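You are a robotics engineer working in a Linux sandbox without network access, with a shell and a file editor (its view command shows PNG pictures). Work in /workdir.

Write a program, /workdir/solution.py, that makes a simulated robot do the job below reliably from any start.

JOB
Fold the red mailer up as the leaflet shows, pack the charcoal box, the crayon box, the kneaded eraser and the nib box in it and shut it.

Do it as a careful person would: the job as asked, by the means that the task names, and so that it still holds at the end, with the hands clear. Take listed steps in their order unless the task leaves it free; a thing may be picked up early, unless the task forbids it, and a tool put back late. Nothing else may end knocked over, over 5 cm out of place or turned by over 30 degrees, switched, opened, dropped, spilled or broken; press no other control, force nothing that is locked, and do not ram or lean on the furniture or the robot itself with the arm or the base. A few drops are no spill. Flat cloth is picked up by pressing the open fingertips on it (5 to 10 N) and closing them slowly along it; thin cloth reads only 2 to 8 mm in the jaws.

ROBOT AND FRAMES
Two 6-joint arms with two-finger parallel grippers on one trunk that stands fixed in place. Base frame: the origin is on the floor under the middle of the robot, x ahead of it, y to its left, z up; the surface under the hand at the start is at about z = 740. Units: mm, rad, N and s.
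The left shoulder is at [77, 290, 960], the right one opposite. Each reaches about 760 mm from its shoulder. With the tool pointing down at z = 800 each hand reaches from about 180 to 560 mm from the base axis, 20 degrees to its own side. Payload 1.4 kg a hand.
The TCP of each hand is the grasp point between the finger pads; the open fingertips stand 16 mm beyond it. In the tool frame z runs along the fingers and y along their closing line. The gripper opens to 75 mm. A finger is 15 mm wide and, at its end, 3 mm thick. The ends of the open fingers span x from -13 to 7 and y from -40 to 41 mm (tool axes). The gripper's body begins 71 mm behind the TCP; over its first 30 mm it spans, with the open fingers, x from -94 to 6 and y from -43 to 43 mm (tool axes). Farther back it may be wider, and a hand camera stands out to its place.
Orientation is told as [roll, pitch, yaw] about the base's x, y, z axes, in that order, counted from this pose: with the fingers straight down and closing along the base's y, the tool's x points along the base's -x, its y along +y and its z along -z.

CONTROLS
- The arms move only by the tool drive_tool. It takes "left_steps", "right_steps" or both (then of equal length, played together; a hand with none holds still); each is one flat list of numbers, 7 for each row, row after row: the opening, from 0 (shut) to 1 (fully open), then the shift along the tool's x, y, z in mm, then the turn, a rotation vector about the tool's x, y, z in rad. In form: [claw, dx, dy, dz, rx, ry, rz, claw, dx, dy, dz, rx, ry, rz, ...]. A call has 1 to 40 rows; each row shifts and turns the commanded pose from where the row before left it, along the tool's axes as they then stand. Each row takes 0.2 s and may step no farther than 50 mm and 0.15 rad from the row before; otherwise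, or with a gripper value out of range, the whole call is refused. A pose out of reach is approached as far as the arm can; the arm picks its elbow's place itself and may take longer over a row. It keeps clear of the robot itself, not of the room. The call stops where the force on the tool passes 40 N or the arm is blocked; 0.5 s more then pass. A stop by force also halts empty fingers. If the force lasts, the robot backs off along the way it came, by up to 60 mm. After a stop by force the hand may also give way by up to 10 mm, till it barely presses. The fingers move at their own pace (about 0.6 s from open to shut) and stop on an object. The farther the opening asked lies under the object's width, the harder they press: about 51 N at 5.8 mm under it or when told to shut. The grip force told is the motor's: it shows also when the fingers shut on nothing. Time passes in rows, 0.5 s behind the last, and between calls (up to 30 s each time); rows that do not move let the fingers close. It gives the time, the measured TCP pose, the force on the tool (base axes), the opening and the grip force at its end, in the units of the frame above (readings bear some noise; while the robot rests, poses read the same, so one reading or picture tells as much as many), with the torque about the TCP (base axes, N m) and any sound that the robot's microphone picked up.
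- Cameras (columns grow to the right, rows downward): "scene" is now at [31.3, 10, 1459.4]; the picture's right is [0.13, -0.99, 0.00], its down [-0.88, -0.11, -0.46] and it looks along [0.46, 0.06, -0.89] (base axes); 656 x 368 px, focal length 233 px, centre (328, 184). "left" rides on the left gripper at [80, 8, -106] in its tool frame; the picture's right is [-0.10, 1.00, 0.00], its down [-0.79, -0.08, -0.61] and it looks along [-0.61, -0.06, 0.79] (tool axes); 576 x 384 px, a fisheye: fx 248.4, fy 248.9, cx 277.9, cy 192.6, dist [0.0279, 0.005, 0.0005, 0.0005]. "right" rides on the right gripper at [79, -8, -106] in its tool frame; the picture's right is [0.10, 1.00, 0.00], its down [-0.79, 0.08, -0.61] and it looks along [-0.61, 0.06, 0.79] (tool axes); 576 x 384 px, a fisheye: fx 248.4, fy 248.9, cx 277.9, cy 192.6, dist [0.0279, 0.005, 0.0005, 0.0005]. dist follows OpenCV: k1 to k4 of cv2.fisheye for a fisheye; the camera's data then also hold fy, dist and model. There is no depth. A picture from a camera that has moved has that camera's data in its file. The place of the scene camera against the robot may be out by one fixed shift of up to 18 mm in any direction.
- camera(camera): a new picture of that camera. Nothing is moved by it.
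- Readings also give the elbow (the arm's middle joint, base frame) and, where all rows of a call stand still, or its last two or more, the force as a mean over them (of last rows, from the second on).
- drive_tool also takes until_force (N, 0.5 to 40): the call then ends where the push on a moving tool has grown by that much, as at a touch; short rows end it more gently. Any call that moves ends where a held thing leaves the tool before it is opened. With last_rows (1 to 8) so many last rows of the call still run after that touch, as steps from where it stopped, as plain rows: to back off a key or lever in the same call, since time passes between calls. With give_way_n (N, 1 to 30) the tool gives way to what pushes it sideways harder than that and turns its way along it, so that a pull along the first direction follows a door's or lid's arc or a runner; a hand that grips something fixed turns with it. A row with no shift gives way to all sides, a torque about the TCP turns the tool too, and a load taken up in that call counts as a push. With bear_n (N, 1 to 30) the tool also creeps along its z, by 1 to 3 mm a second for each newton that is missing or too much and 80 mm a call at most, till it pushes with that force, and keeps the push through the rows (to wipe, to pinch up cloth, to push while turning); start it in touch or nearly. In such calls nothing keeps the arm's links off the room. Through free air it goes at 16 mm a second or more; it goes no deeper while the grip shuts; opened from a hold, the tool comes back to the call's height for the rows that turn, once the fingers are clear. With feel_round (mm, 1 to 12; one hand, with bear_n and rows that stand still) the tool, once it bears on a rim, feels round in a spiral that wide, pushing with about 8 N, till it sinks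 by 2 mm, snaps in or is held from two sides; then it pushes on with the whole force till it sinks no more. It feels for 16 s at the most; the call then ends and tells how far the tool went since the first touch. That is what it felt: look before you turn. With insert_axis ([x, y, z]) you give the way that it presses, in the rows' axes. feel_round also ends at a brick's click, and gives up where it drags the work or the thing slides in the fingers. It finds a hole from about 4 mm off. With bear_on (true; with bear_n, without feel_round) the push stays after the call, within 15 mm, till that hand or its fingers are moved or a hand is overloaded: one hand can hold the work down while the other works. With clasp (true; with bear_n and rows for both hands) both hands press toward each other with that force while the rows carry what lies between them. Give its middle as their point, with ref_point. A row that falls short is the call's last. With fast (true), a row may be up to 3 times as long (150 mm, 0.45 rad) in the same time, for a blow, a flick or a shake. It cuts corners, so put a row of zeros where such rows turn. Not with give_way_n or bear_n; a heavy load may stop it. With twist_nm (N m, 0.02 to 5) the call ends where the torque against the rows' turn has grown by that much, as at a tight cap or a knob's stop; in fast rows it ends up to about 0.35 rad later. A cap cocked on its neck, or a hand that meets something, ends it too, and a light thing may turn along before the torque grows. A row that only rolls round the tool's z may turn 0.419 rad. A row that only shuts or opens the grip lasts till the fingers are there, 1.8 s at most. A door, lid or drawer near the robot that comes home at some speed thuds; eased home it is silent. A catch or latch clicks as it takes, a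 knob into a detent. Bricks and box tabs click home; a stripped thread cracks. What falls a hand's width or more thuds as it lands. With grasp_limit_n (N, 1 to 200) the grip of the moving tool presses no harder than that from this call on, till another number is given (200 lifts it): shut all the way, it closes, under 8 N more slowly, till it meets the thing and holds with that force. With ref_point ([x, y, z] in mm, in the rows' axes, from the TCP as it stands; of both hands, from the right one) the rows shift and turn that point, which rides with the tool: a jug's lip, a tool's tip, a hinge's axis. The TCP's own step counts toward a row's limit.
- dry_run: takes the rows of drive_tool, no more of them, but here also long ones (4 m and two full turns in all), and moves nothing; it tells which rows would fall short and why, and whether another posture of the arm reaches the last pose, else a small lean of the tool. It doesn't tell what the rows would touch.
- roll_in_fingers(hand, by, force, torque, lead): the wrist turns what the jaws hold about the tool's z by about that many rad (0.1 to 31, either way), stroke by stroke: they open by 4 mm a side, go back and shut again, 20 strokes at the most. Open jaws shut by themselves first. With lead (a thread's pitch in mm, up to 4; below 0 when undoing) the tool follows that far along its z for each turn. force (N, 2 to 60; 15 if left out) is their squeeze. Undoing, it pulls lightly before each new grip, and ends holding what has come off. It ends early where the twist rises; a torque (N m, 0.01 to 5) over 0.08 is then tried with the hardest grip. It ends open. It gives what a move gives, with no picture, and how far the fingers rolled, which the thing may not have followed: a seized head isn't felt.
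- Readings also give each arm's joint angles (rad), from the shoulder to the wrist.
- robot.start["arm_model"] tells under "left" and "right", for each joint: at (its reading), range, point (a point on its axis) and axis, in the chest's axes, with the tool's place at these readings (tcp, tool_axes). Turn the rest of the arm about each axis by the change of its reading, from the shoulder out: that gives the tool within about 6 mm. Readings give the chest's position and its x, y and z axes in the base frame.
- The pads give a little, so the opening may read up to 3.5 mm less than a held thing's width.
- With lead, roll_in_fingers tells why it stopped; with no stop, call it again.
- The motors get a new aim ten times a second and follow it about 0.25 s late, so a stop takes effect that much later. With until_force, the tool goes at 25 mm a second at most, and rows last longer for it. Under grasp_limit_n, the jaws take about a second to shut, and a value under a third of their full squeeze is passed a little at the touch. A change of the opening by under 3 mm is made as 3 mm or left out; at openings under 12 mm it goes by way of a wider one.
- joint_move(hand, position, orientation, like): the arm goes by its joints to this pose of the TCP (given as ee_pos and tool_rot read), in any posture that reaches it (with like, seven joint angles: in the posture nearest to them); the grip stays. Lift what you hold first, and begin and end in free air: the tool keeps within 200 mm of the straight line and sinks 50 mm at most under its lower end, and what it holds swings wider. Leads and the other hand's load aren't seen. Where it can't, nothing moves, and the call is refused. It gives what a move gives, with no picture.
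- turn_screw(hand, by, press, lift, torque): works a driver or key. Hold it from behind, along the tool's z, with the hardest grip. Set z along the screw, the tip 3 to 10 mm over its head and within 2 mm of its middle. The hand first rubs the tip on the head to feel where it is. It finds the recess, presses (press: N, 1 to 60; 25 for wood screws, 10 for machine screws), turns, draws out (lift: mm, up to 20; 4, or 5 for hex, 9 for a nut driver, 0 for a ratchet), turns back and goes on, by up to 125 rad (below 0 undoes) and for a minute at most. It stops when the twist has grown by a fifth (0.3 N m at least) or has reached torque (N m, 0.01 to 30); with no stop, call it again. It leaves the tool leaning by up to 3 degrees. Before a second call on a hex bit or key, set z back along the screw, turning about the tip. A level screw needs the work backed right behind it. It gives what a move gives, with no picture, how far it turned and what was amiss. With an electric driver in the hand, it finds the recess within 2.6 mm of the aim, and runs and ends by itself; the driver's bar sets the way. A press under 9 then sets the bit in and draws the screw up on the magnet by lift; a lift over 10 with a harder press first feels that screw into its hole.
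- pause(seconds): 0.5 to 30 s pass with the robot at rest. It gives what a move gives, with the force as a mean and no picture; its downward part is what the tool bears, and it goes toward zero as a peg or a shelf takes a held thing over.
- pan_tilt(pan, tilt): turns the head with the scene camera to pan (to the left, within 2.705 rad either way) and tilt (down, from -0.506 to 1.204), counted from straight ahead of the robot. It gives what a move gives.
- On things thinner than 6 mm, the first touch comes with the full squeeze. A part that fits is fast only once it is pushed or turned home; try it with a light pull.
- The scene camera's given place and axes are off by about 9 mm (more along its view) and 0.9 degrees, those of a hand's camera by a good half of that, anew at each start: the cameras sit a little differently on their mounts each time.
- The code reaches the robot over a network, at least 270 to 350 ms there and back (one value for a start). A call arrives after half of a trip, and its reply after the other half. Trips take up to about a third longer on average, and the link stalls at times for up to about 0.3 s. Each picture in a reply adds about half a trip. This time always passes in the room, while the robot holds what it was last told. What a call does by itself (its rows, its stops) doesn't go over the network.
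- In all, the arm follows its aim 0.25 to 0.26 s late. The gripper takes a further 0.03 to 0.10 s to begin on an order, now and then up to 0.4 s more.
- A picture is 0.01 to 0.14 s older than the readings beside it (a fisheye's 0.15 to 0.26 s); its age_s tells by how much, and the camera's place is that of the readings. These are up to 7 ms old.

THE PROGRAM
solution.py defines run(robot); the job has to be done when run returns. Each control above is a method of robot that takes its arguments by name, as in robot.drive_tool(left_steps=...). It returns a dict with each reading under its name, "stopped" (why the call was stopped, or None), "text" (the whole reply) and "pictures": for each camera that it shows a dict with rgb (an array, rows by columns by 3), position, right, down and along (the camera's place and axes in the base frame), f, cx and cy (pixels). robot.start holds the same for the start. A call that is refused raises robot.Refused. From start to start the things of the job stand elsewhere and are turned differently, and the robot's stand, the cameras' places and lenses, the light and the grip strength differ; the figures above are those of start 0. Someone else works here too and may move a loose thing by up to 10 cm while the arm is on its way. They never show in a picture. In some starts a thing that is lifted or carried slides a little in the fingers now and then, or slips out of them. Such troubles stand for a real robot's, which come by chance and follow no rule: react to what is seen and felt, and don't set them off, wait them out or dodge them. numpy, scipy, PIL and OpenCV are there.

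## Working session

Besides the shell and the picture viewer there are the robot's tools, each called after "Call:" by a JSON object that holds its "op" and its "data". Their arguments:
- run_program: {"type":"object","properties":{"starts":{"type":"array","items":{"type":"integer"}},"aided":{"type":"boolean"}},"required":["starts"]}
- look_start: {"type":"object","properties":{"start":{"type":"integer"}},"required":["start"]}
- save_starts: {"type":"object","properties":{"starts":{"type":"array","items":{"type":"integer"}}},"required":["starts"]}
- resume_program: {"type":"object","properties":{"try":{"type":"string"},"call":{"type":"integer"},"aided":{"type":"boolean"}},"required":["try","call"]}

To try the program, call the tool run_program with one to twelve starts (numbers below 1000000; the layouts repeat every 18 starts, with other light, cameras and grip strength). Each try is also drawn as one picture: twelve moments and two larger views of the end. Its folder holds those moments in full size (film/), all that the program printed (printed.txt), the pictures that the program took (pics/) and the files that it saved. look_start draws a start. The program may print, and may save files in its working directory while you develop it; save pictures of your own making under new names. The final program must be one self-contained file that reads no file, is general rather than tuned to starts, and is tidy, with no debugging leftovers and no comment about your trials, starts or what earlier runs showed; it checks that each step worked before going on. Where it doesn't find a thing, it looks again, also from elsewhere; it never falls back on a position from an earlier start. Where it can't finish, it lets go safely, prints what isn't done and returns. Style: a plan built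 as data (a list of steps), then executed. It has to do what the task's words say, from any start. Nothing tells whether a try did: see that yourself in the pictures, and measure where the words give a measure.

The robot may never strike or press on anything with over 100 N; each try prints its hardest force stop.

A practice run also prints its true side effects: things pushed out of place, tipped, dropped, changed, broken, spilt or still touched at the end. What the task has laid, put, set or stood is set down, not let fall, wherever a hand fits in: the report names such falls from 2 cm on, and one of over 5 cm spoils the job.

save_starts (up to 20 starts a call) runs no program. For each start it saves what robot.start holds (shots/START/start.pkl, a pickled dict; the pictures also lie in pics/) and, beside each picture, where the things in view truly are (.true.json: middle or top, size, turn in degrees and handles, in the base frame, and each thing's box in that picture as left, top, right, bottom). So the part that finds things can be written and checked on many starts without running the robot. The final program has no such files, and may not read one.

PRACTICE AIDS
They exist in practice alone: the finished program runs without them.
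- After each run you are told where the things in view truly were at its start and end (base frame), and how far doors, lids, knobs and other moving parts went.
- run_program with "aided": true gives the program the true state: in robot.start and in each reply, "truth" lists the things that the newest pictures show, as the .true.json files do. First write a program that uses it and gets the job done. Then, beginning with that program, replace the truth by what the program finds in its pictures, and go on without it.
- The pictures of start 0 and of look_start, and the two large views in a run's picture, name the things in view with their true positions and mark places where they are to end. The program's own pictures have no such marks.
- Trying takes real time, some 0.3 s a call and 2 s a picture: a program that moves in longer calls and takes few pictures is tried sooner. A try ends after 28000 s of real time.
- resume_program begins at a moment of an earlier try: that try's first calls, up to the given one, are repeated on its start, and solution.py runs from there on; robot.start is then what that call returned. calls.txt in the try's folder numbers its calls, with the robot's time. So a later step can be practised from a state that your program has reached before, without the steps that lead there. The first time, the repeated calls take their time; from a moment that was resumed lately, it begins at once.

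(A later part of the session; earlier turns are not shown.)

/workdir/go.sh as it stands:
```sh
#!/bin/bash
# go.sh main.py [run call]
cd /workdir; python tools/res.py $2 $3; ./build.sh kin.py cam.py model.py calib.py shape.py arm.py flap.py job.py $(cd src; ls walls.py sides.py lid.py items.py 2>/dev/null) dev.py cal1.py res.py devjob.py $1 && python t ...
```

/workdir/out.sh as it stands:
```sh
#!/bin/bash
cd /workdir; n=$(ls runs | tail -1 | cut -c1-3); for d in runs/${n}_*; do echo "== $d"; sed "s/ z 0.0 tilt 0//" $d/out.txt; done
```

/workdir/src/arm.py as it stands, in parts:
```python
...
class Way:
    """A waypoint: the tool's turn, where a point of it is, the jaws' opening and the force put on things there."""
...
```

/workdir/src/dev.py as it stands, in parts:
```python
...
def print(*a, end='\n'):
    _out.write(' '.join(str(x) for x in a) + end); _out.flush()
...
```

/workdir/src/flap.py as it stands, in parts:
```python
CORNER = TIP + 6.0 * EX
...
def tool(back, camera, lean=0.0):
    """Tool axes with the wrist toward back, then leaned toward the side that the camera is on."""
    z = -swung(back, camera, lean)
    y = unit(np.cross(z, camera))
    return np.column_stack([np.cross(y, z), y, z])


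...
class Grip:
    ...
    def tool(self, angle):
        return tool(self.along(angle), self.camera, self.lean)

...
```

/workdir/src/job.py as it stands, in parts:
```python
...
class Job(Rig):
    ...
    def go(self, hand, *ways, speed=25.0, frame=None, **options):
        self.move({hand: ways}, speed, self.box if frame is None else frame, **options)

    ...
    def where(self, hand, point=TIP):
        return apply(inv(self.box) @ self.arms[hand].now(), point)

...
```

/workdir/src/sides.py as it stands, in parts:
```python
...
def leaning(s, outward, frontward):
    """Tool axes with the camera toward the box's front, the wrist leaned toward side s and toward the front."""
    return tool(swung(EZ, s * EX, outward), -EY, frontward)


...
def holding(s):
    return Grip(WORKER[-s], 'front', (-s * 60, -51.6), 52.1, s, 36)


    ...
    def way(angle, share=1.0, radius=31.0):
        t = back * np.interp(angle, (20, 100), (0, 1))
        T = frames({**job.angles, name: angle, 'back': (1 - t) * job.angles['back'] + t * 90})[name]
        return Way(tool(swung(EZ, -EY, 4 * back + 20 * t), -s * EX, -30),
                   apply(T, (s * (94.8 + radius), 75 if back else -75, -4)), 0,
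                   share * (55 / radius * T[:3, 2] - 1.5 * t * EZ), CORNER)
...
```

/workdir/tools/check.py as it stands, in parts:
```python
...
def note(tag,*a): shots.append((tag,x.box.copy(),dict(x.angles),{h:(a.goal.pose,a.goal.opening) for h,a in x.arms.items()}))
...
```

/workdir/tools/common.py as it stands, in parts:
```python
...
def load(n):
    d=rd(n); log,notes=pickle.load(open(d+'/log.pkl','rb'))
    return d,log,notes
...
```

```bash
cd /workdir && python - <<'E'
import sys;sys.path.insert(0,'tools')
from common import *
d,log,n=load(44)
seen=set()
for i in (35,37,39):
  for name,kw,r in log[i:i+2]:
    for t in r.get('truth',[]):
        if i==37 and any(k in t['name'] for k in('right inner','right wall top','right outer','back wall','right back')): print(t)
print([ (i,l) for i,(n,k,r) in enumerate(log) for l in r.get('text','').split('\n') if 'sound' in l or 'click' in l])
E
python tools/mont.py last 2 1.2 -5:-3
```

```text
{'name': 'red mailer right outer wall', 'centre': [445.0, -107.0, 768.0], 'moves': 'turns', 'axis': [-1.0, 0.01, 0.0], 'pivot': [445.0, -107.0, 742.0], 'now': 90.1, 'shut_open': [90.0, 0.0]}
{'name': 'red mailer right inner wall', 'centre': [445.0, -100.0, 771.0], 'handles': [[445.0, -100.0, 753.0]], 'moves': 'turns', 'axis': [-1.0, 0.01, 0.0], 'pivot': [445.0, -100.0, 797.0], 'now': 112.8, 'shut_open': [90.0, 0.0]}
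{'name': 'red mailer right wall top', 'centre': [445.0, -103.0, 796.0], 'moves': 'turns', 'axis': [-1.0, 0.01, 0.0], 'pivot': [445.0, -107.0, 795.0], 'now': 67.2, 'shut_open': [90.0, 0.0]}
{'name': 'red mailer right back ear', 'centre': [479.0, -104.0, 770.0], 'handles': [[461.0, -104.0, 769.0]], 'moves': 'turns', 'axis': [-0.16, 0.0, -0.99], 'pivot': [501.0, -104.0, 768.0], 'now': 89.6, 'shut_open': [90.0, 0.0]}
{'name': 'red mailer back wall', 'centre': [502.0, -9.0, 768.0], 'moves': 'turns', 'axis': [-0.01, -1.0, 0.0], 'pivot': [498.0, -9.0, 742.0], 'now': 80.7, 'shut_open': [90.0, 0.0]}
{'name': 'red mailer right outer wall', 'centre': [445.0, -107.0, 768.0], 'moves': 'turns', 'axis': [-1.0, 0.01, 0.0], 'pivot': [445.0, -107.0, 742.0], 'now': 90.1, 'shut_open': [90.0, 0.0]}
{'name': 'red mailer right inner wall', 'centre': [445.0, -100.0, 771.0], 'handles': [[445.0, -100.0, 753.0]], 'moves': 'turns', 'axis': [-1.0, 0.01, 0.0], 'pivot': [445.0, -100.0, 797.0], 'now': 112.8, 'shut_open': [90.0, 0.0]}
{'name': 'red mailer right wall top', 'centre': [445.0, -103.0, 796.0], 'moves': 'turns', 'axis': [-1.0, 0.01, 0.0], 'pivot': [445.0, -107.0, 795.0], 'now': 67.2, 'shut_open': [90.0, 0.0]}
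{'name': 'red mailer right back ear', 'centre': [479.0, -104.0, 770.0], 'handles': [[461.0, -104.0, 769.0]], 'moves': 'turns', 'axis': [-0.16, 0.0, -0.99], 'pivot': [501.0, -104.0, 768.0], 'now': 89.6, 'shut_open': [90.0, 0.0]}
{'name': 'red mailer back wall', 'centre': [502.0, -9.0, 768.0], 'moves': 'turns', 'axis': [-0.01, -1.0, 0.0], 'pivot': [498.0, -9.0, 742.0], 'now': 80.8, 'shut_open': [90.0, 0.0]}
[]
2
```

View /workdir/pics/t.png

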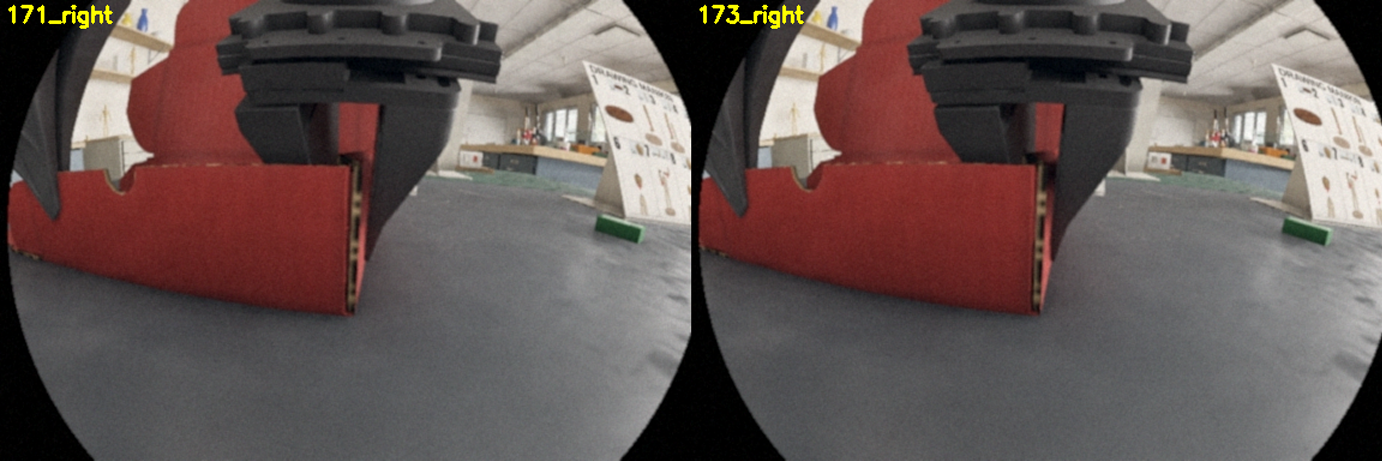

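```bash
cd /workdir && cat > src/m6.py <<'E'
def main(job):
    s,hand=1,'right'
    W=lambda z,w,F=0,o=0,fx=0:Way(leaning(s,o,38),(s*94.7,-8,z),w,(fx,0,-F),CORNER)
    def rep(t): job.note(t,hand);print('    ',[job.ang.get(k) for k in('outer R','top R','inner R','back')])
    for lim,F in ((8,14),(15,22)):
        job.go(hand,W(12,14),W(12,14),W(34,13),W(34,13),speed=5);rep('up')
        job.go(hand,*[W(34,0)]*6,grasp_limit_n=lim);rep('shut')
        job.go(hand,W(34,0,F/2),W(26,0,F),W(16,0,F),W(16,0,F),speed=3);rep('slid')
        z=job.where(hand,CORNER)[2] if not hasattr(job,'mock') else 15
        job.go(hand,W(z,0),W(z,14),W(z,14));rep('open')
E
./go.sh m6.py 44 133 | grep -v card
```

```text
ok 8 calls 21 s
```

Call:
{"op": "resume_program", "data": {"try": "044_start1", "call": 133, "aided": true}}

```text
start 1: the program ran to its end; ended at 354 s after 16 calls; force stops 0; side effects: kit box front is still touched; kit box right side is still touched; kit box right inner is still touched; picture: runs/045_start1/film.png
truly, at the start (base frame, mm): red mailer middle [377.0, 3.0, 741.0], turned -87.0 degrees; charcoal box middle [542.0, 316.0, 748.0], turned -117.0 degrees; red mailer inside top [381.0, 3.0, 743.0], turned -87.0 degrees; crayon box middle [357.0, -305.0, 748.0], turned -44.0 degrees; kneaded eraser middle [378.0, 283.0, 748.0], turned 107.0 degrees; nib box middle [585.0, -254.0, 748.0], turned 97.0 degrees; red mailer right front ear middle [306.0, -118.0, 741.0], turned to -0.0 degrees (shut 90.0, open 0.0); red mailer left front ear middle [295.0, 117.0, 741.0], turned to -0.0 degrees (shut 90.0, open 0.0); red mailer left wall top middle [370.0, 158.0, 741.0], turned to -0.0 degrees (shut 90.0, open 0.0); red mailer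 left inner wall middle [368.0, 187.0, 741.0], turned to 0.0 degrees (shut 90.0, open 0.0); red mailer left outer wall middle [371.0, 128.0, 741.0], turned to -0.0 degrees (shut 90.0, open 0.0); red mailer right outer wall middle [383.0, -122.0, 741.0], turned to -0.0 degrees (shut 90.0, open 0.0); red mailer right wall top middle [384.0, -152.0, 741.0], turned to -0.0 degrees (shut 90.0, open 0.0); red mailer right inner wall middle [386.0, -180.0, 741.0], turned to 0.0 degrees (shut 90.0, open 0.0); red mailer front wall middle [299.0, -1.0, 741.0], turned to 0.0 degrees (shut 90.0, open 0.0); red mailer left back ear middle [448.0, 124.0, 741.0], turned to 0.0 degrees (shut 90.0, open 0.0)
truly, at the end (base frame, mm): red mailer middle [446.0, -9.0, 741.0], turned -91.0 degrees; charcoal box middle [542.0, 316.0, 748.0], turned -117.0 degrees; red mailer inside top [450.0, -9.0, 743.0], turned -91.0 degrees; crayon box middle [347.0, -384.0, 748.0], turned 0.0 degrees; kneaded eraser middle [375.0, 294.0, 748.0], turned 179.0 degrees; nib box middle [546.0, -372.0, 748.0], turned 30.0 degrees; red mailer right inner wall middle [444.0, -98.0, 772.0], turned to 109.0 degrees (shut 90.0, open 0.0); red mailer right outer wall middle [444.0, -107.0, 768.0], turned to 89.5 degrees (shut 90.0, open 0.0); red mailer right front ear middle [414.0, -103.0, 767.0], turned to 89.4 degrees (shut 90.0, open 0.0); red mailer right wall top middle [444.0, -104.0, 796.0], turned to 63.7 degrees (shut 90.0, open 0.0); red mailer right back ear middle [478.0, -105.0, 770.0], turned to 89.4 degrees (shut 90.0, open 0.0); red mailer left front ear middle [396.0, 109.0, 767.0], turned to 0.1 degrees (shut 90.0, open 0.0); red mailer front wall middle [394.0, -8.0, 768.0], turned to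 87.8 degrees (shut 90.0, open 0.0); red mailer left outer wall middle [449.0, 116.0, 742.0], turned to 0.9 degrees (shut 90.0, open 0.0); red mailer right lid wing middle [512.0, -116.0, 844.0], turned to 0.0 degrees (shut 90.0, open 0.0); red mailer left wall top middle [449.0, 146.0, 742.0], turned to 1.3 degrees (shut 90.0, open 0.0)
truly, parts that move: red mailer right front ear turns from 90 (shut) to 0 (open) degrees: -0 at the start, -0 to 149.8 on the way, 89.4 at the end; red mailer left front ear turns from 90 (shut) to 0 (open) degrees: -0 at the start, -0 to 0.1 on the way, 0.1 at the end; red mailer left wall top turns from 90 (shut) to 0 (open) degrees: -0 at the start, -0 to 3.4 on the way, 1.3 at the end; red mailer left inner wall turns from 90 (shut) to 0 (open) degrees: 0 at the start, 0 to 0 on the way, 0 at the end; red mailer left outer wall turns from 90 (shut) to 0 (open) degrees: -0 at the start, -0 to 2.8 on the way, 0.9 at the end; red mailer right outer wall turns from 90 (shut) to 0 (open) degrees: -0 at the start, -0 to 90.5 on the way, 89.5 at the end; red mailer right wall top turns from 90 (shut) to 0 (open) degrees: -0 at the start, -0.1 to 74.5 on the way, 63.7 at the end; red mailer right inner wall turns from 90 (shut) to 0 (open) degrees: 0 at the start, 0 to 117.1 on the way, 109 at the end
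```

```bash
cd /workdir && ./out.sh | sed 's/{.*//'
```

```text
== runs/045_start1
134 up r [ 94.7 -17.7  22.9] goal [94.7 -8.  34. ] F [ 1.1 -1.3  5.6] w 11.8  | box [ 1. -1. -0.] z 1.0 tilt 0 
     [89.9, 62.6, 112.7, 79.4]
136 shut r [ 96.4 -16.7  24.4] goal [94.7 -8.  34. ] F [0.5 0.  3.3] w 9.2  | box [ 1. -1. -0.] z 1.0 tilt 0 
     [90.3, 62.8, 116.8, 79.4]
138 slid r [ 95.8 -15.6  11.5] goal [94.7 -8.  16. ] F [  0.4   0.9 -14.3] w 9.2  | box [ 1. -1. -0.] 
     [90.1, 66.1, 113.8, 79.4]
140 open r [ 94.1 -12.2  10.9] goal [94.7 -8.  11.5] F [0.7 0.6 0.6] w 14.4  | box [ 1. -1. -0.] 
     [89.7, 62.9, 110.6, 79.4]
142 up r [ 94.  -11.4  27.8] goal [94.7 -8.  34. ] F [ 0.8 -1.5  4. ] w 12.9  | box [ 1. -1. -0.] z 1.0 tilt 0 
     [89.7, 60.3, 111.8, 79.4]
144 shut r [ 96.9 -10.6  28.5] goal [94.7 -8.  34. ] F [ 0.5 -1.   3.5] w 8.5  | box [ 1. -1. -0.] z 1.0 tilt 0 
     [90.3, 62.6, 117.1, 79.4]
146 slid r [99.9 -9.9 21.2] goal [94.7 -8.  16. ] F [ -0.7   2.4 -26.7] w 9.2  | box [ 1. -1. -0.] 
     [90.4, 67.3, 112.6, 79.4]
148 open r [94.  -8.4 21.5] goal [94.7 -8.  21.2] F [0.1 0.1 0.4] w 14.1  | box [ 1. -1. -0.] 
     [89.5, 63.7, 109.0, 79.4]
```

```bash
cd /workdir && cat > src/m6.py <<'E'
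def main(job):
    s,hand,other=1,'right','left'
    W=lambda z,w,F=0,o=0,fx=0:Way(leaning(s,o,30),(s*94.7,-20,z),w,(fx,0,-F),CORNER)
    def rep(t): job.note(t,hand);print('    ',[job.ang.get(k) for k in('outer R','top R','inner R','back','front')])
    job.go(hand,W(12,18),W(12,18),W(32,18),W(32,18),speed=5);rep('up')
    job.go(hand,*[W(32,0)]*6,W(32,0,5),grasp_limit_n=10);rep('shut')
    g=holding(s);R=g.tool(90)
    P=lambda x,y,z,w=0:Way(R,(-s*x,y,z),w,point=CORNER)
    job.go(other,g.way(88,24),g.way(88,24,30),g.way(88,24,30),g.way(88,-20,30),P(165,-30,95),P(165,90,95),P(115,90,95));rep('left')
    job.go(other,P(115,45,95),speed=5);job.note('pushed',other,other,'scene');rep('pushed')
    job.go(hand,W(30,0,10),speed=3);rep('10')
    job.go(hand,W(24,0,18),W(18,0,18),W(18,0,18),speed=3);rep('slid')
    z=job.where(hand,CORNER)[2] if not hasattr(job,'mock') else 15
    job.go(hand,W(z,0),W(z,20),W(z,20));rep('open')
    job.go(other,P(115,85,95),speed=5);rep('free')
E
./go.sh m6.py 44 133 | grep -v "card right"
```

```text
3 card left row 21/22 5 f-2 wing L go
4 card left row 3/9 4 f+2 wing L go
ok 8 calls 22 s
```

Call:
{"op": "resume_program", "data": {"try": "044_start1", "call": 133, "aided": true}}

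```text
start 1: the program ran to its end; ended at 357 s after 18 calls; force stops 0; side effects: kit box right side is still touched; kit box right inner is still touched; picture: runs/046_start1/film.png
truly, at the start (base frame, mm): red mailer middle [377.0, 3.0, 741.0], turned -87.0 degrees; charcoal box middle [542.0, 316.0, 748.0], turned -117.0 degrees; red mailer inside top [381.0, 3.0, 743.0], turned -87.0 degrees; crayon box middle [357.0, -305.0, 748.0], turned -44.0 degrees; kneaded eraser middle [378.0, 283.0, 748.0], turned 107.0 degrees; nib box middle [585.0, -254.0, 748.0], turned 97.0 degrees; red mailer right front ear middle [306.0, -118.0, 741.0], turned to -0.0 degrees (shut 90.0, open 0.0); red mailer left front ear middle [295.0, 117.0, 741.0], turned to -0.0 degrees (shut 90.0, open 0.0); red mailer left wall top middle [370.0, 158.0, 741.0], turned to -0.0 degrees (shut 90.0, open 0.0); red mailer left inner wall middle [368.0, 187.0, 741.0], turned to 0.0 degrees (shut 90.0, open 0.0); red mailer left outer wall middle [371.0, 128.0, 741.0], turned to -0.0 degrees (shut 90.0, open 0.0); red mailer right outer wall middle [383.0, -122.0, 741.0], turned to -0.0 degrees (shut 90.0, open 0.0); red mailer right wall top middle [384.0, -152.0, 741.0], turned to -0.0 degrees (shut 90.0, open 0.0); red mailer right inner wall middle [386.0, -180.0, 741.0], turned to 0.0 degrees (shut 90.0, open 0.0); red mailer front wall middle [299.0, -1.0, 741.0], turned to 0.0 degrees (shut 90.0, open 0.0); red mailer left back ear middle [448.0, 124.0, 741.0], turned to 0.0 degrees (shut 90.0, open 0.0)
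truly, at the end (base frame, mm): red mailer middle [441.0, -15.0, 741.0], turned -88.0 degrees; charcoal box middle [542.0, 316.0, 748.0], turned -117.0 degrees; red mailer inside top [445.0, -15.0, 743.0], turned -88.0 degrees; crayon box middle [347.0, -384.0, 748.0], turned 0.0 degrees; kneaded eraser middle [375.0, 294.0, 748.0], turned 179.0 degrees; nib box middle [546.0, -372.0, 748.0], turned 30.0 degrees; red mailer right front ear middle [409.0, -111.0, 770.0], turned to 89.3 degrees (shut 90.0, open 0.0); red mailer right outer wall middle [443.0, -114.0, 768.0], turned to 89.4 degrees (shut 90.0, open 0.0); red mailer right inner wall middle [443.0, -103.0, 773.0], turned to 107.6 degrees (shut 90.0, open 0.0); red mailer right wall top middle [443.0, -111.0, 796.0], turned to 60.3 degrees (shut 90.0, open 0.0); red mailer left lid wing middle [489.0, 92.0, 845.0], turned to 1.4 degrees (shut 90.0, open 0.0); red mailer left back ear middle [493.0, 103.0, 767.0], turned to -11.1 degrees (shut 90.0, open 0.0); red mailer front wall middle [384.0, -17.0, 767.0], turned to 79.6 degrees (shut 90.0, open 0.0); red mailer right lid wing middle [496.0, -120.0, 845.0], turned to 0.0 degrees (shut 90.0, open 0.0); red mailer back wall middle [492.0, -14.0, 768.0], turned to 89.1 degrees (shut 90.0, open 0.0); red mailer lid middle [493.0, -14.0, 844.0], turned to 0.8 degrees (shut 90.0, open 0.0)
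truly, parts that move: red mailer right front ear turns from 90 (shut) to 0 (open) degrees: -0 at the start, -0 to 89.8 on the way, 89.3 at the end; red mailer left front ear turns from 90 (shut) to 0 (open) degrees: -0 at the start, -0 to 0.1 on the way, 0.1 at the end; red mailer left wall top turns from 90 (shut) to 0 (open) degrees: -0 at the start, -0 to 1.3 on the way, 1.3 at the end; red mailer left inner wall turns from 90 (shut) to 0 (open) degrees: 0 at the start, 0 to 0 on the way, 0 at the end; red mailer left outer wall turns from 90 (shut) to 0 (open) degrees: -0 at the start, -0 to 0.9 on the way, 0.9 at the end; red mailer right outer wall turns from 90 (shut) to 0 (open) degrees: -0 at the start, -0 to 90.2 on the way, 89.4 at the end; red mailer right wall top turns from 90 (shut) to 0 (open) degrees: -0 at the start, -0 to 67.4 on the way, 60.3 at the end; red mailer right inner wall turns from 90 (shut) to 0 (open) degrees: 0 at the start, 0 to 115.4 on the way, 107.6 at the end
```

```bash
cd /workdir && ./out.sh | sed 's/{.*//'
```

```text
== runs/046_start1
134 up r [ 91.7 -21.4  28.1] goal [ 94.7 -20.   32. ] F [ 0.8 -0.3  2.2] w 17.4  | box [ 1. -1. -0.] 
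     [89.0, 62.1, 102.3, 79.4, 87.7]
136 shut r [ 95.1 -21.1  29.9] goal [ 94.7 -20.   32. ] F [ 0.1  0.1 -4.2] w 8.9  | box [ 1. -1. -0.] 
     [90.2, 64.8, 115.0, 79.4, 87.7]
138 left r [ 95.8 -20.7  30. ] goal [ 94.7 -20.   32. ] F [ 0.1  0.1 -4.2] w 8.9  | box [ 1. -1. -0.] z 1.0 tilt 0 
     [90.2, 64.7, 115.1, 79.4, 80.7]
140 pushed l [-116.    55.    97.2] goal [-115.   45.   95.] F [ 0.5 -0.8 -1.3] w 0.0  | box [ 0. -2.  1.] z 1.0 tilt 0 
142 pushed r [ 95.6 -20.8  29.9] goal [ 94.7 -20.   32. ] F [ 0.1  0.3 -4.4] w 8.9  | box [ 0. -2.  1.] z 1.0 tilt 0 
     [90.2, 64.4, 115.4, 87.7, 80.7]
144 10 r [ 97.3 -19.5  30.7] goal [ 94.7 -20.   30. ] F [ -0.1   0.8 -11.1] w 8.9  | box [ 0. -2.  1.] z 1.0 tilt 0 
     [90.2, 64.4, 115.4, 87.9, 80.7]
146 slid r [ 99.  -23.    8.2] goal [ 94.7 -20.   18. ] F [  0.5  -1.7 -13.4] w 9.2  | box [ 2. -5.  1.] z 1.0 tilt 0 
     [90.1, 67.0, 112.9, 89.0, 80.9]
148 open r [ 99.3 -23.4   4.1] goal [ 94.7 -20.    8.2] F [ 0.2 -0.1  1.6] w 20.4  | box [ 7. -6.  2.] z 1.0 tilt 0 
     [89.4, 60.3, 107.5, 88.8, 79.7]
150 free r [ 99.5 -23.4   4.1] goal [ 94.7 -20.    8.2] F [ 0.2 -0.1  1.7] w 20.4  | box [ 7. -6.  3.] 
     [89.4, 60.3, 107.6, 89.1, 79.6]
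```

```bash
cd /workdir && ls && ls src 2>/dev/null; wc -l src/*.py; cat go.sh; cat out.sh
```

```text
build.sh
geo0.py
go.sh
out.sh
pics
runs
shots
solution.py
src
start0
tools
arm.py
cal1.py
calib.py
cam.py
dev.py
devjob.py
exp1.py
exp2.py
exp3.py
flap.py
items.py
job.py
kin.py
m1.py
m2.py
m3.py
m4.py
m5.py
m6.py
model.py
res.py
shape.py
sides.py
walls.py
  142 src/arm.py
    2 src/cal1.py
  131 src/calib.py
   32 src/cam.py
   37 src/dev.py
   51 src/devjob.py
   47 src/exp1.py
   42 src/exp2.py
   63 src/exp3.py
   80 src/flap.py
   87 src/items.py
   75 src/job.py
  101 src/kin.py
   43 src/m1.py
   56 src/m2.py
   13 src/m3.py
   10 src/m4.py
    4 src/m5.py
   15 src/m6.py
   78 src/model.py
    2 src/res.py
   30 src/shape.py
  106 src/sides.py
  142 src/walls.py
 1389 total
#!/bin/bash
# go.sh main.py [run call]
cd /workdir; python tools/res.py $2 $3; ./build.sh kin.py cam.py model.py calib.py shape.py arm.py flap.py job.py $(cd src; ls walls.py sides.py lid.py items.py 2>/dev/null) dev.py cal1.py res.py devjob.py $1 && python tools/check.py
#!/bin/bash
cd /workdir; n=$(ls runs | tail -1 | cut -c1-3); for d in runs/${n}_*; do echo "== $d"; sed "s/ z 0.0 tilt 0//" $d/out.txt; done
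```

```bash
cd /workdir && cat src/arm.py src/flap.py src/job.py
```

```text
TIP = np.array([0.0, 0.0, 16.0])
LAG = np.array([4.8, 6.0, 9.0, 6.8, 7.3, 6.2]) * 1e-3
LAG_BY_LOAD = np.array([0.0, 0.85, 0.0, 2.0, 4.0, 0.0]) * 1e-3


class Trouble(Exception):
    """A step could not be done."""


class Way:
    """A waypoint: the tool's turn, where a point of it is, the jaws' opening and the force put on things there."""

    def __init__(self, R, at, opening, force=(0, 0, 0), point=TIP, torque=(0, 0, 0)):
        self.R, self.opening = R, float(opening)
        self.at, self.force, self.point, self.torque = [np.array(v, float) for v in (at, force, point, torque)]
        self.pose = pose(R, self.at - R @ self.point)

    def but(self, shift=0.0, **changes):
        kept = dict(R=self.R, at=self.at + shift, opening=self.opening, force=self.force, point=self.point,
                    torque=self.torque)
        return Way(**{**kept, **changes})

    def free(self, shift=0.0, **changes):
        return self.but(shift, **{'force': (0, 0, 0), 'torque': (0, 0, 0), **changes})

    def carried(self, T):
        R = T[:3, :3]
        return Way(R @ self.R, apply(T, self.at), self.opening, R @ self.force, self.point, R @ self.torque)

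    def about(self, point):
        lever = self.R @ (self.point - point)
        return self.but(-lever, point=point, torque=self.torque + np.cross(lever, self.force))

    def toward(self, other, t):
        start = self.about(other.point)
        at, force, torque = [(1 - t) * getattr(start, k) + t * getattr(other, k) for k in ('at', 'force', 'torque')]
        return Way(self.R @ turn(t * rotvec(self.R.T @ other.R)), at, other.opening, force, other.point, torque)

    def rows_to(self, other, speed):
        start = self.about(other.point)
        return 1 + int(max(np.linalg.norm(other.at - start.at) / speed,
                           np.linalg.norm(rotvec(self.R.T @ other.R)) / min(0.11, 0.04 + speed / 200),
                           np.linalg.norm((other.force - self.force) * [1, 1, 0.4]) / 1.3,
                           abs(other.opening - self.opening) / 20))


class Arm:
    """Turns true tool poses into rows for the motors, allowing for the arm's flaws and its joints' friction."""

    def __init__(self, hand, reply):
        self.hand = hand
        self.flaws = FLAW_MEAN.copy()
        self.heading = np.zeros(6)
        self.read(reply)
        self.rest(75.0)

    def read(self, reply):
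        self.reading = read_pose(reply, self.hand)
        self.q = joints(self.hand, self.reading)[0]
        self.width = reply[self.hand + '_grip_width']

    def rest(self, opening):
        """Takes the place that was read as the one commanded."""
        self.command, self.aim = self.reading, self.q
        self.goal = self.here(opening)

    def trail(self):
        return joints(self.hand, self.command)[0] - self.q

    def load(self):
        return gravity(self.hand, self.q) - STIFFNESS * self.trail()

    def now(self):
        return true_pose(self.hand, self.flaws, self.q, self.load())

    def here(self, opening, point=TIP):
        T = self.now()
        return Way(T[:3, :3], apply(T, point), opening, point=point)

    def felt(self, point=TIP):
        """The force that a point of the tool puts on what it touches, from how far the joints trail."""
        J = jacobian(self.hand, self.q)
        J = (J[:3] + np.cross(J[3:].T, self.reading[:3, :3] @ point).T) / 1e3
        friction = LAG + LAG_BY_LOAD * np.abs(self.load())
        return np.linalg.lstsq((J / (STIFFNESS * friction)).T, self.trail() / friction - 0.8 * self.heading,
                               rcond=None)[0]

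    def solve(self, way):
        """Motor angles that truly give this waypoint, their room to the limits, and the lead the command needs."""
        wrench = np.r_[way.force, way.about(np.zeros(3)).torque] / 1e3
        q, room = joints(self.hand, way.pose)
        for _ in range(3):
            push, weight = jacobian(self.hand, q).T @ wrench, gravity(self.hand, q)
            lead = push / STIFFNESS + self.heading * (LAG + LAG_BY_LOAD * np.abs(weight - push))
            truly = true_pose(self.hand, self.flaws, q, weight - STIFFNESS * lead)
            q, room = joints(self.hand, way.pose @ inv(truly) @ forward(self.hand, q))
        return q, room, lead

    def row(self, way):
        q, room, _ = self.solve(way)
        if room < -0.01:
            raise Trouble('the %s hand cannot reach %s' % (self.hand, way.at.round()))
        self.heading = np.clip(self.heading + (q - self.aim) / 0.003, -1, 1)
        self.aim, _, lead = self.solve(way)
        command = forward(self.hand, self.aim + lead)
        step = inv(self.command) @ command
        shift, spin = step[:3, 3], rotvec(step[:3, :3])
        share = 1 / max(1.0, np.linalg.norm(shift) / 49.0, np.linalg.norm(spin) / 0.148)
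        self.command, self.goal = self.command @ pose(turn(share * spin), share * shift), way
        return [min(1.0, max(0.0, way.opening / 75.0)), *(share * shift), *(share * spin)]


class Rig:
    """Both arms, driven together along waypoints."""

    def __init__(self, robot):
        self.robot = robot
        self.arms = {hand: Arm(hand, robot.start) for hand in HANDS}
        self.heard, self.carrying = '', None

    def move(self, paths, speed=25.0, frame=np.eye(4), **options):
        """Takes each hand through its waypoints, the n-th ones together; speed is in mm a row."""
        last, rows = {hand: self.arms[hand].goal for hand in paths}, []
        for k in range(max(map(len, paths.values()))):
            ahead = {hand: path[min(k, len(path) - 1)].carried(frame) for hand, path in paths.items()}
            n = max(last[hand].rows_to(ahead[hand], speed) for hand in paths)
            rows += [{hand: last[hand].toward(ahead[hand], (i + 1) / n) for hand in paths} for i in range(n)]
            last = ahead
        while rows:
            steps = {hand + '_steps': [float(x) for row in rows[:40] for x in self.arms[hand].row(row[hand])]
                     for hand in paths}
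            reply = self.robot.drive_tool(**steps, **options)
            self.heard += reply['text']
            for arm in self.arms.values():
                arm.read(reply)
            why = reply['stopped'] or ('out of reach' if 'out of reach' in reply['text'] else '')
            for hand in paths if why else ():
                self.arms[hand].rest(self.arms[hand].goal.opening)
            if why and (self.carrying or 'left the tool' not in why):
                raise Trouble('a move was cut short: ' + why)
            row = re.search(r'row (\d+)', why)
            rows = rows[max(1, int(row.group(1))) if row else 40:]
CORNER = TIP + 6.0 * EX
MIDDLE = np.array([0.0, 35.0, 0.0])
PINCH_ANGLE = 45.0


def swung(a, b, degrees):
    return np.cos(np.radians(degrees)) * np.asarray(a) + np.sin(np.radians(degrees)) * np.asarray(b)


def tool(back, camera, lean=0.0):
    """Tool axes with the wrist toward back, then leaned toward the side that the camera is on."""
    z = -swung(back, camera, lean)
    y = unit(np.cross(z, camera))
    return np.column_stack([np.cross(y, z), y, z])


def fingertip(R, toward, opening, outside=0.0):
    """The tool point at the corner of the finger that lies toward a direction."""
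    return CORNER + (opening / 2 + outside) * np.sign(R[:, 1] @ toward) * EY


def ease(hand, T):
    """How well an arm holds a pose: the room in its joints, and between its wrist and the stand's plate."""
    q, room = joints(hand, T)
    _, axes, at = chain(hand, q)
    balls = np.array([at[3], (at[2] + at[3]) / 2, at[4] + 60 * SIDE[hand] * axes[4], at[4], apply(T, (85, 0, -120))])
    gap = np.hypot(np.maximum(balls[:, 0] - 150, 0), np.maximum(np.abs(balls[:, 2] - 872) - 23, 0))
    return min(room, (gap - [52, 46, 46, 36, 27]).min() / 100)


def placed(x, y, degrees):
    """The box's pose with the blank's middle at x, y, turned from where the lid points straight ahead."""
    return on_table(x, y, np.radians(degrees - 90)) @ pose(None, -MIDDLE)


def slide(start, end, haste=2.5):
    """Poses of the box on its way from one to another, turning about the blank's middle."""
    a, b = apply(start, MIDDLE), apply(end, MIDDLE)
    spin = rotvec(end[:3, :3] @ start[:3, :3].T)
    count = 1 + int(max(np.linalg.norm(spin) / 0.13, np.linalg.norm(b - a) / 30))
    return [pose(turn(t * spin) @ start[:3, :3], a + min(1.0, haste * t) * (b - a)) @ pose(None, -MIDDLE)
            for t in np.linspace(0, 1, count + 1)[1:]]


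class Grip:
    """A way for one hand to take a flap whose crease lies on the table."""

    def __init__(self, hand, name, hinge, length, camera, lean):
        self.hand, self.name, self.length, self.lean = hand, name, length, lean
        self.hinge, self.axis = np.array([*hinge, CARD / 2]), PANELS[name][2]
        self.out, self.camera = np.cross(EZ, self.axis), camera * self.axis

    def along(self, angle):
        return swung(self.out, EZ, angle)

    def tool(self, angle):
        return tool(self.along(angle), self.camera, self.lean)

    def way(self, angle, depth, opening=0.0, press=0.0, torque=0.0):
        lever = (self.length - depth) * self.along(angle)
        return Way(self.tool(angle), self.hinge + lever, opening, -press * EZ, CORNER,
                   torque * self.axis + press * np.cross(lever, EZ))

    def ease(self, box, angles, depth=15.0):
        return min(ease(self.hand, box @ self.way(angle, depth).pose) for angle in angles)

    def ease_to_take(self, box):
        edge = self.hinge + self.length * self.out
        ways = [Way(self.tool(PINCH_ANGLE), edge + 15 * self.out, 0), Way(self.tool(82), edge - 25 * self.out, 0),
                Way(self.tool(90), edge + 60 * EZ, 0), Way(self.tool(128), edge - 30 * self.out + 18 * EZ, 0)]
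        return min(ease(self.hand, box @ way.pose) for way in ways)


SPOTS = {'front': ([(-40, -51.6), (40, -51.6)], 52.1), 'tuck': ([(-35, 203.8), (0, 203.8), (35, 203.8)], 45.6)}


def grips(name, hands=HANDS):
    hinges, length = SPOTS[name]
    return [Grip(hand, name, hinge, length, camera, lean)
            for hand in hands for hinge in hinges for camera in (-1, 1) for lean in (0, 18, 32)]
BENCH = pose(None, (0, 0, TABLE))


def upright(camera):
    return tool(EZ, unit(np.asarray(camera) * [1, 1, 0]))


def toward_shoulder(hand, at):
    return unit([60.0 - at[0], 300.0 * SIDE[hand] - at[1], 0.0])


def easiest(options, least=0.06):
    """Of (merit, choice) pairs, the best choice."""
    merit, choice = max(options, key=lambda option: option[0], default=(-1.0, None))
    if merit < least:
        raise Trouble('it lies out of reach')
    return choice


class Job(Rig):
    """The arms together with what is known of the mailer: its pose and its creases' angles."""

    def __init__(self, robot):
        super().__init__(robot)
        self.box, self.angles, self.rests = None, dict.fromkeys(PANELS, 0.0), {}
        self.items, self.far, self.near, self.leftmost = {}, None, None, None

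    def sideways(self):
        """Where the long walls are raised: with the front wall to the right and the lid to the left."""
        return placed(min(480.0, self.far - 245), -75, 100)

    def facing(self):
        """Where the rest is done: with the front wall toward the robot."""
        return on_table(min(450.0, self.far - 215), 0, -np.pi / 2)

    def clear_height(self):
        return 50.0 if self.angles['front'] < 8 else 100.0

    def go(self, hand, *ways, speed=25.0, frame=None, **options):
        self.move({hand: ways}, speed, self.box if frame is None else frame, **options)

    def goal(self, hand):
        return self.arms[hand].goal.carried(inv(self.box))

    def where(self, hand, point=TIP):
        return apply(inv(self.box) @ self.arms[hand].now(), point)

    def travel(self, goals, height=0.0, frame=None, **options):
        """Takes hands through the air, no lower than a height, the wrists turning joint by joint."""
        paths = {}
        for hand, ways in goals.items():
            ways = [way.carried(self.box if frame is None else frame) for way in ways]
            ends = [self.arms[hand].goal.free().about(TIP), ways[0].about(TIP)]
            a, b = [way.but(max(0.0, TABLE + height - way.at[2]) * EZ) for way in ends]
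            qa, qb = [joints(hand, way.pose)[0] for way in (a, b)]
            paths[hand] = [a] + [b.but((1 - t) * (a.at - b.at), R=forward(hand, qa + t * (qb - qa))[:3, :3])
                                 for t in (0.25, 0.5, 0.75)] + [b] + ways
        self.move(paths, 40.0, **options)

    def home(self, *hands, height=110.0):
        spots = {hand: np.array([340.0, 300.0 * SIDE[hand], 160.0]) for hand in hands or HANDS}
        self.travel({hand: [Way(upright(-EX), at, 75)] for hand, at in spots.items()}, height, BENCH)

    def bent(self, name, angle):
        """Notes where a crease springs back to from an angle."""
        self.angles[name] = max(self.angles[name], 0.68 * angle - 15)

    def hold_down(self, hand, R, at, force, height=90.0):
        way = Way(R, (*at, CARD), 14, -force * EZ, fingertip(R, -EZ, 14, 2.5))
        self.travel({hand: [way.free(70 * EZ), way.free(10 * EZ)]}, height)
        self.go(hand, way.free(-3 * EZ), way, speed=4)

    def let_up(self, hand, shift=70 * EZ):
        way = self.goal(hand)
        self.go(hand, way.free(), way.free(6 * EZ), way.free(14 * EZ), way.free(shift))
```

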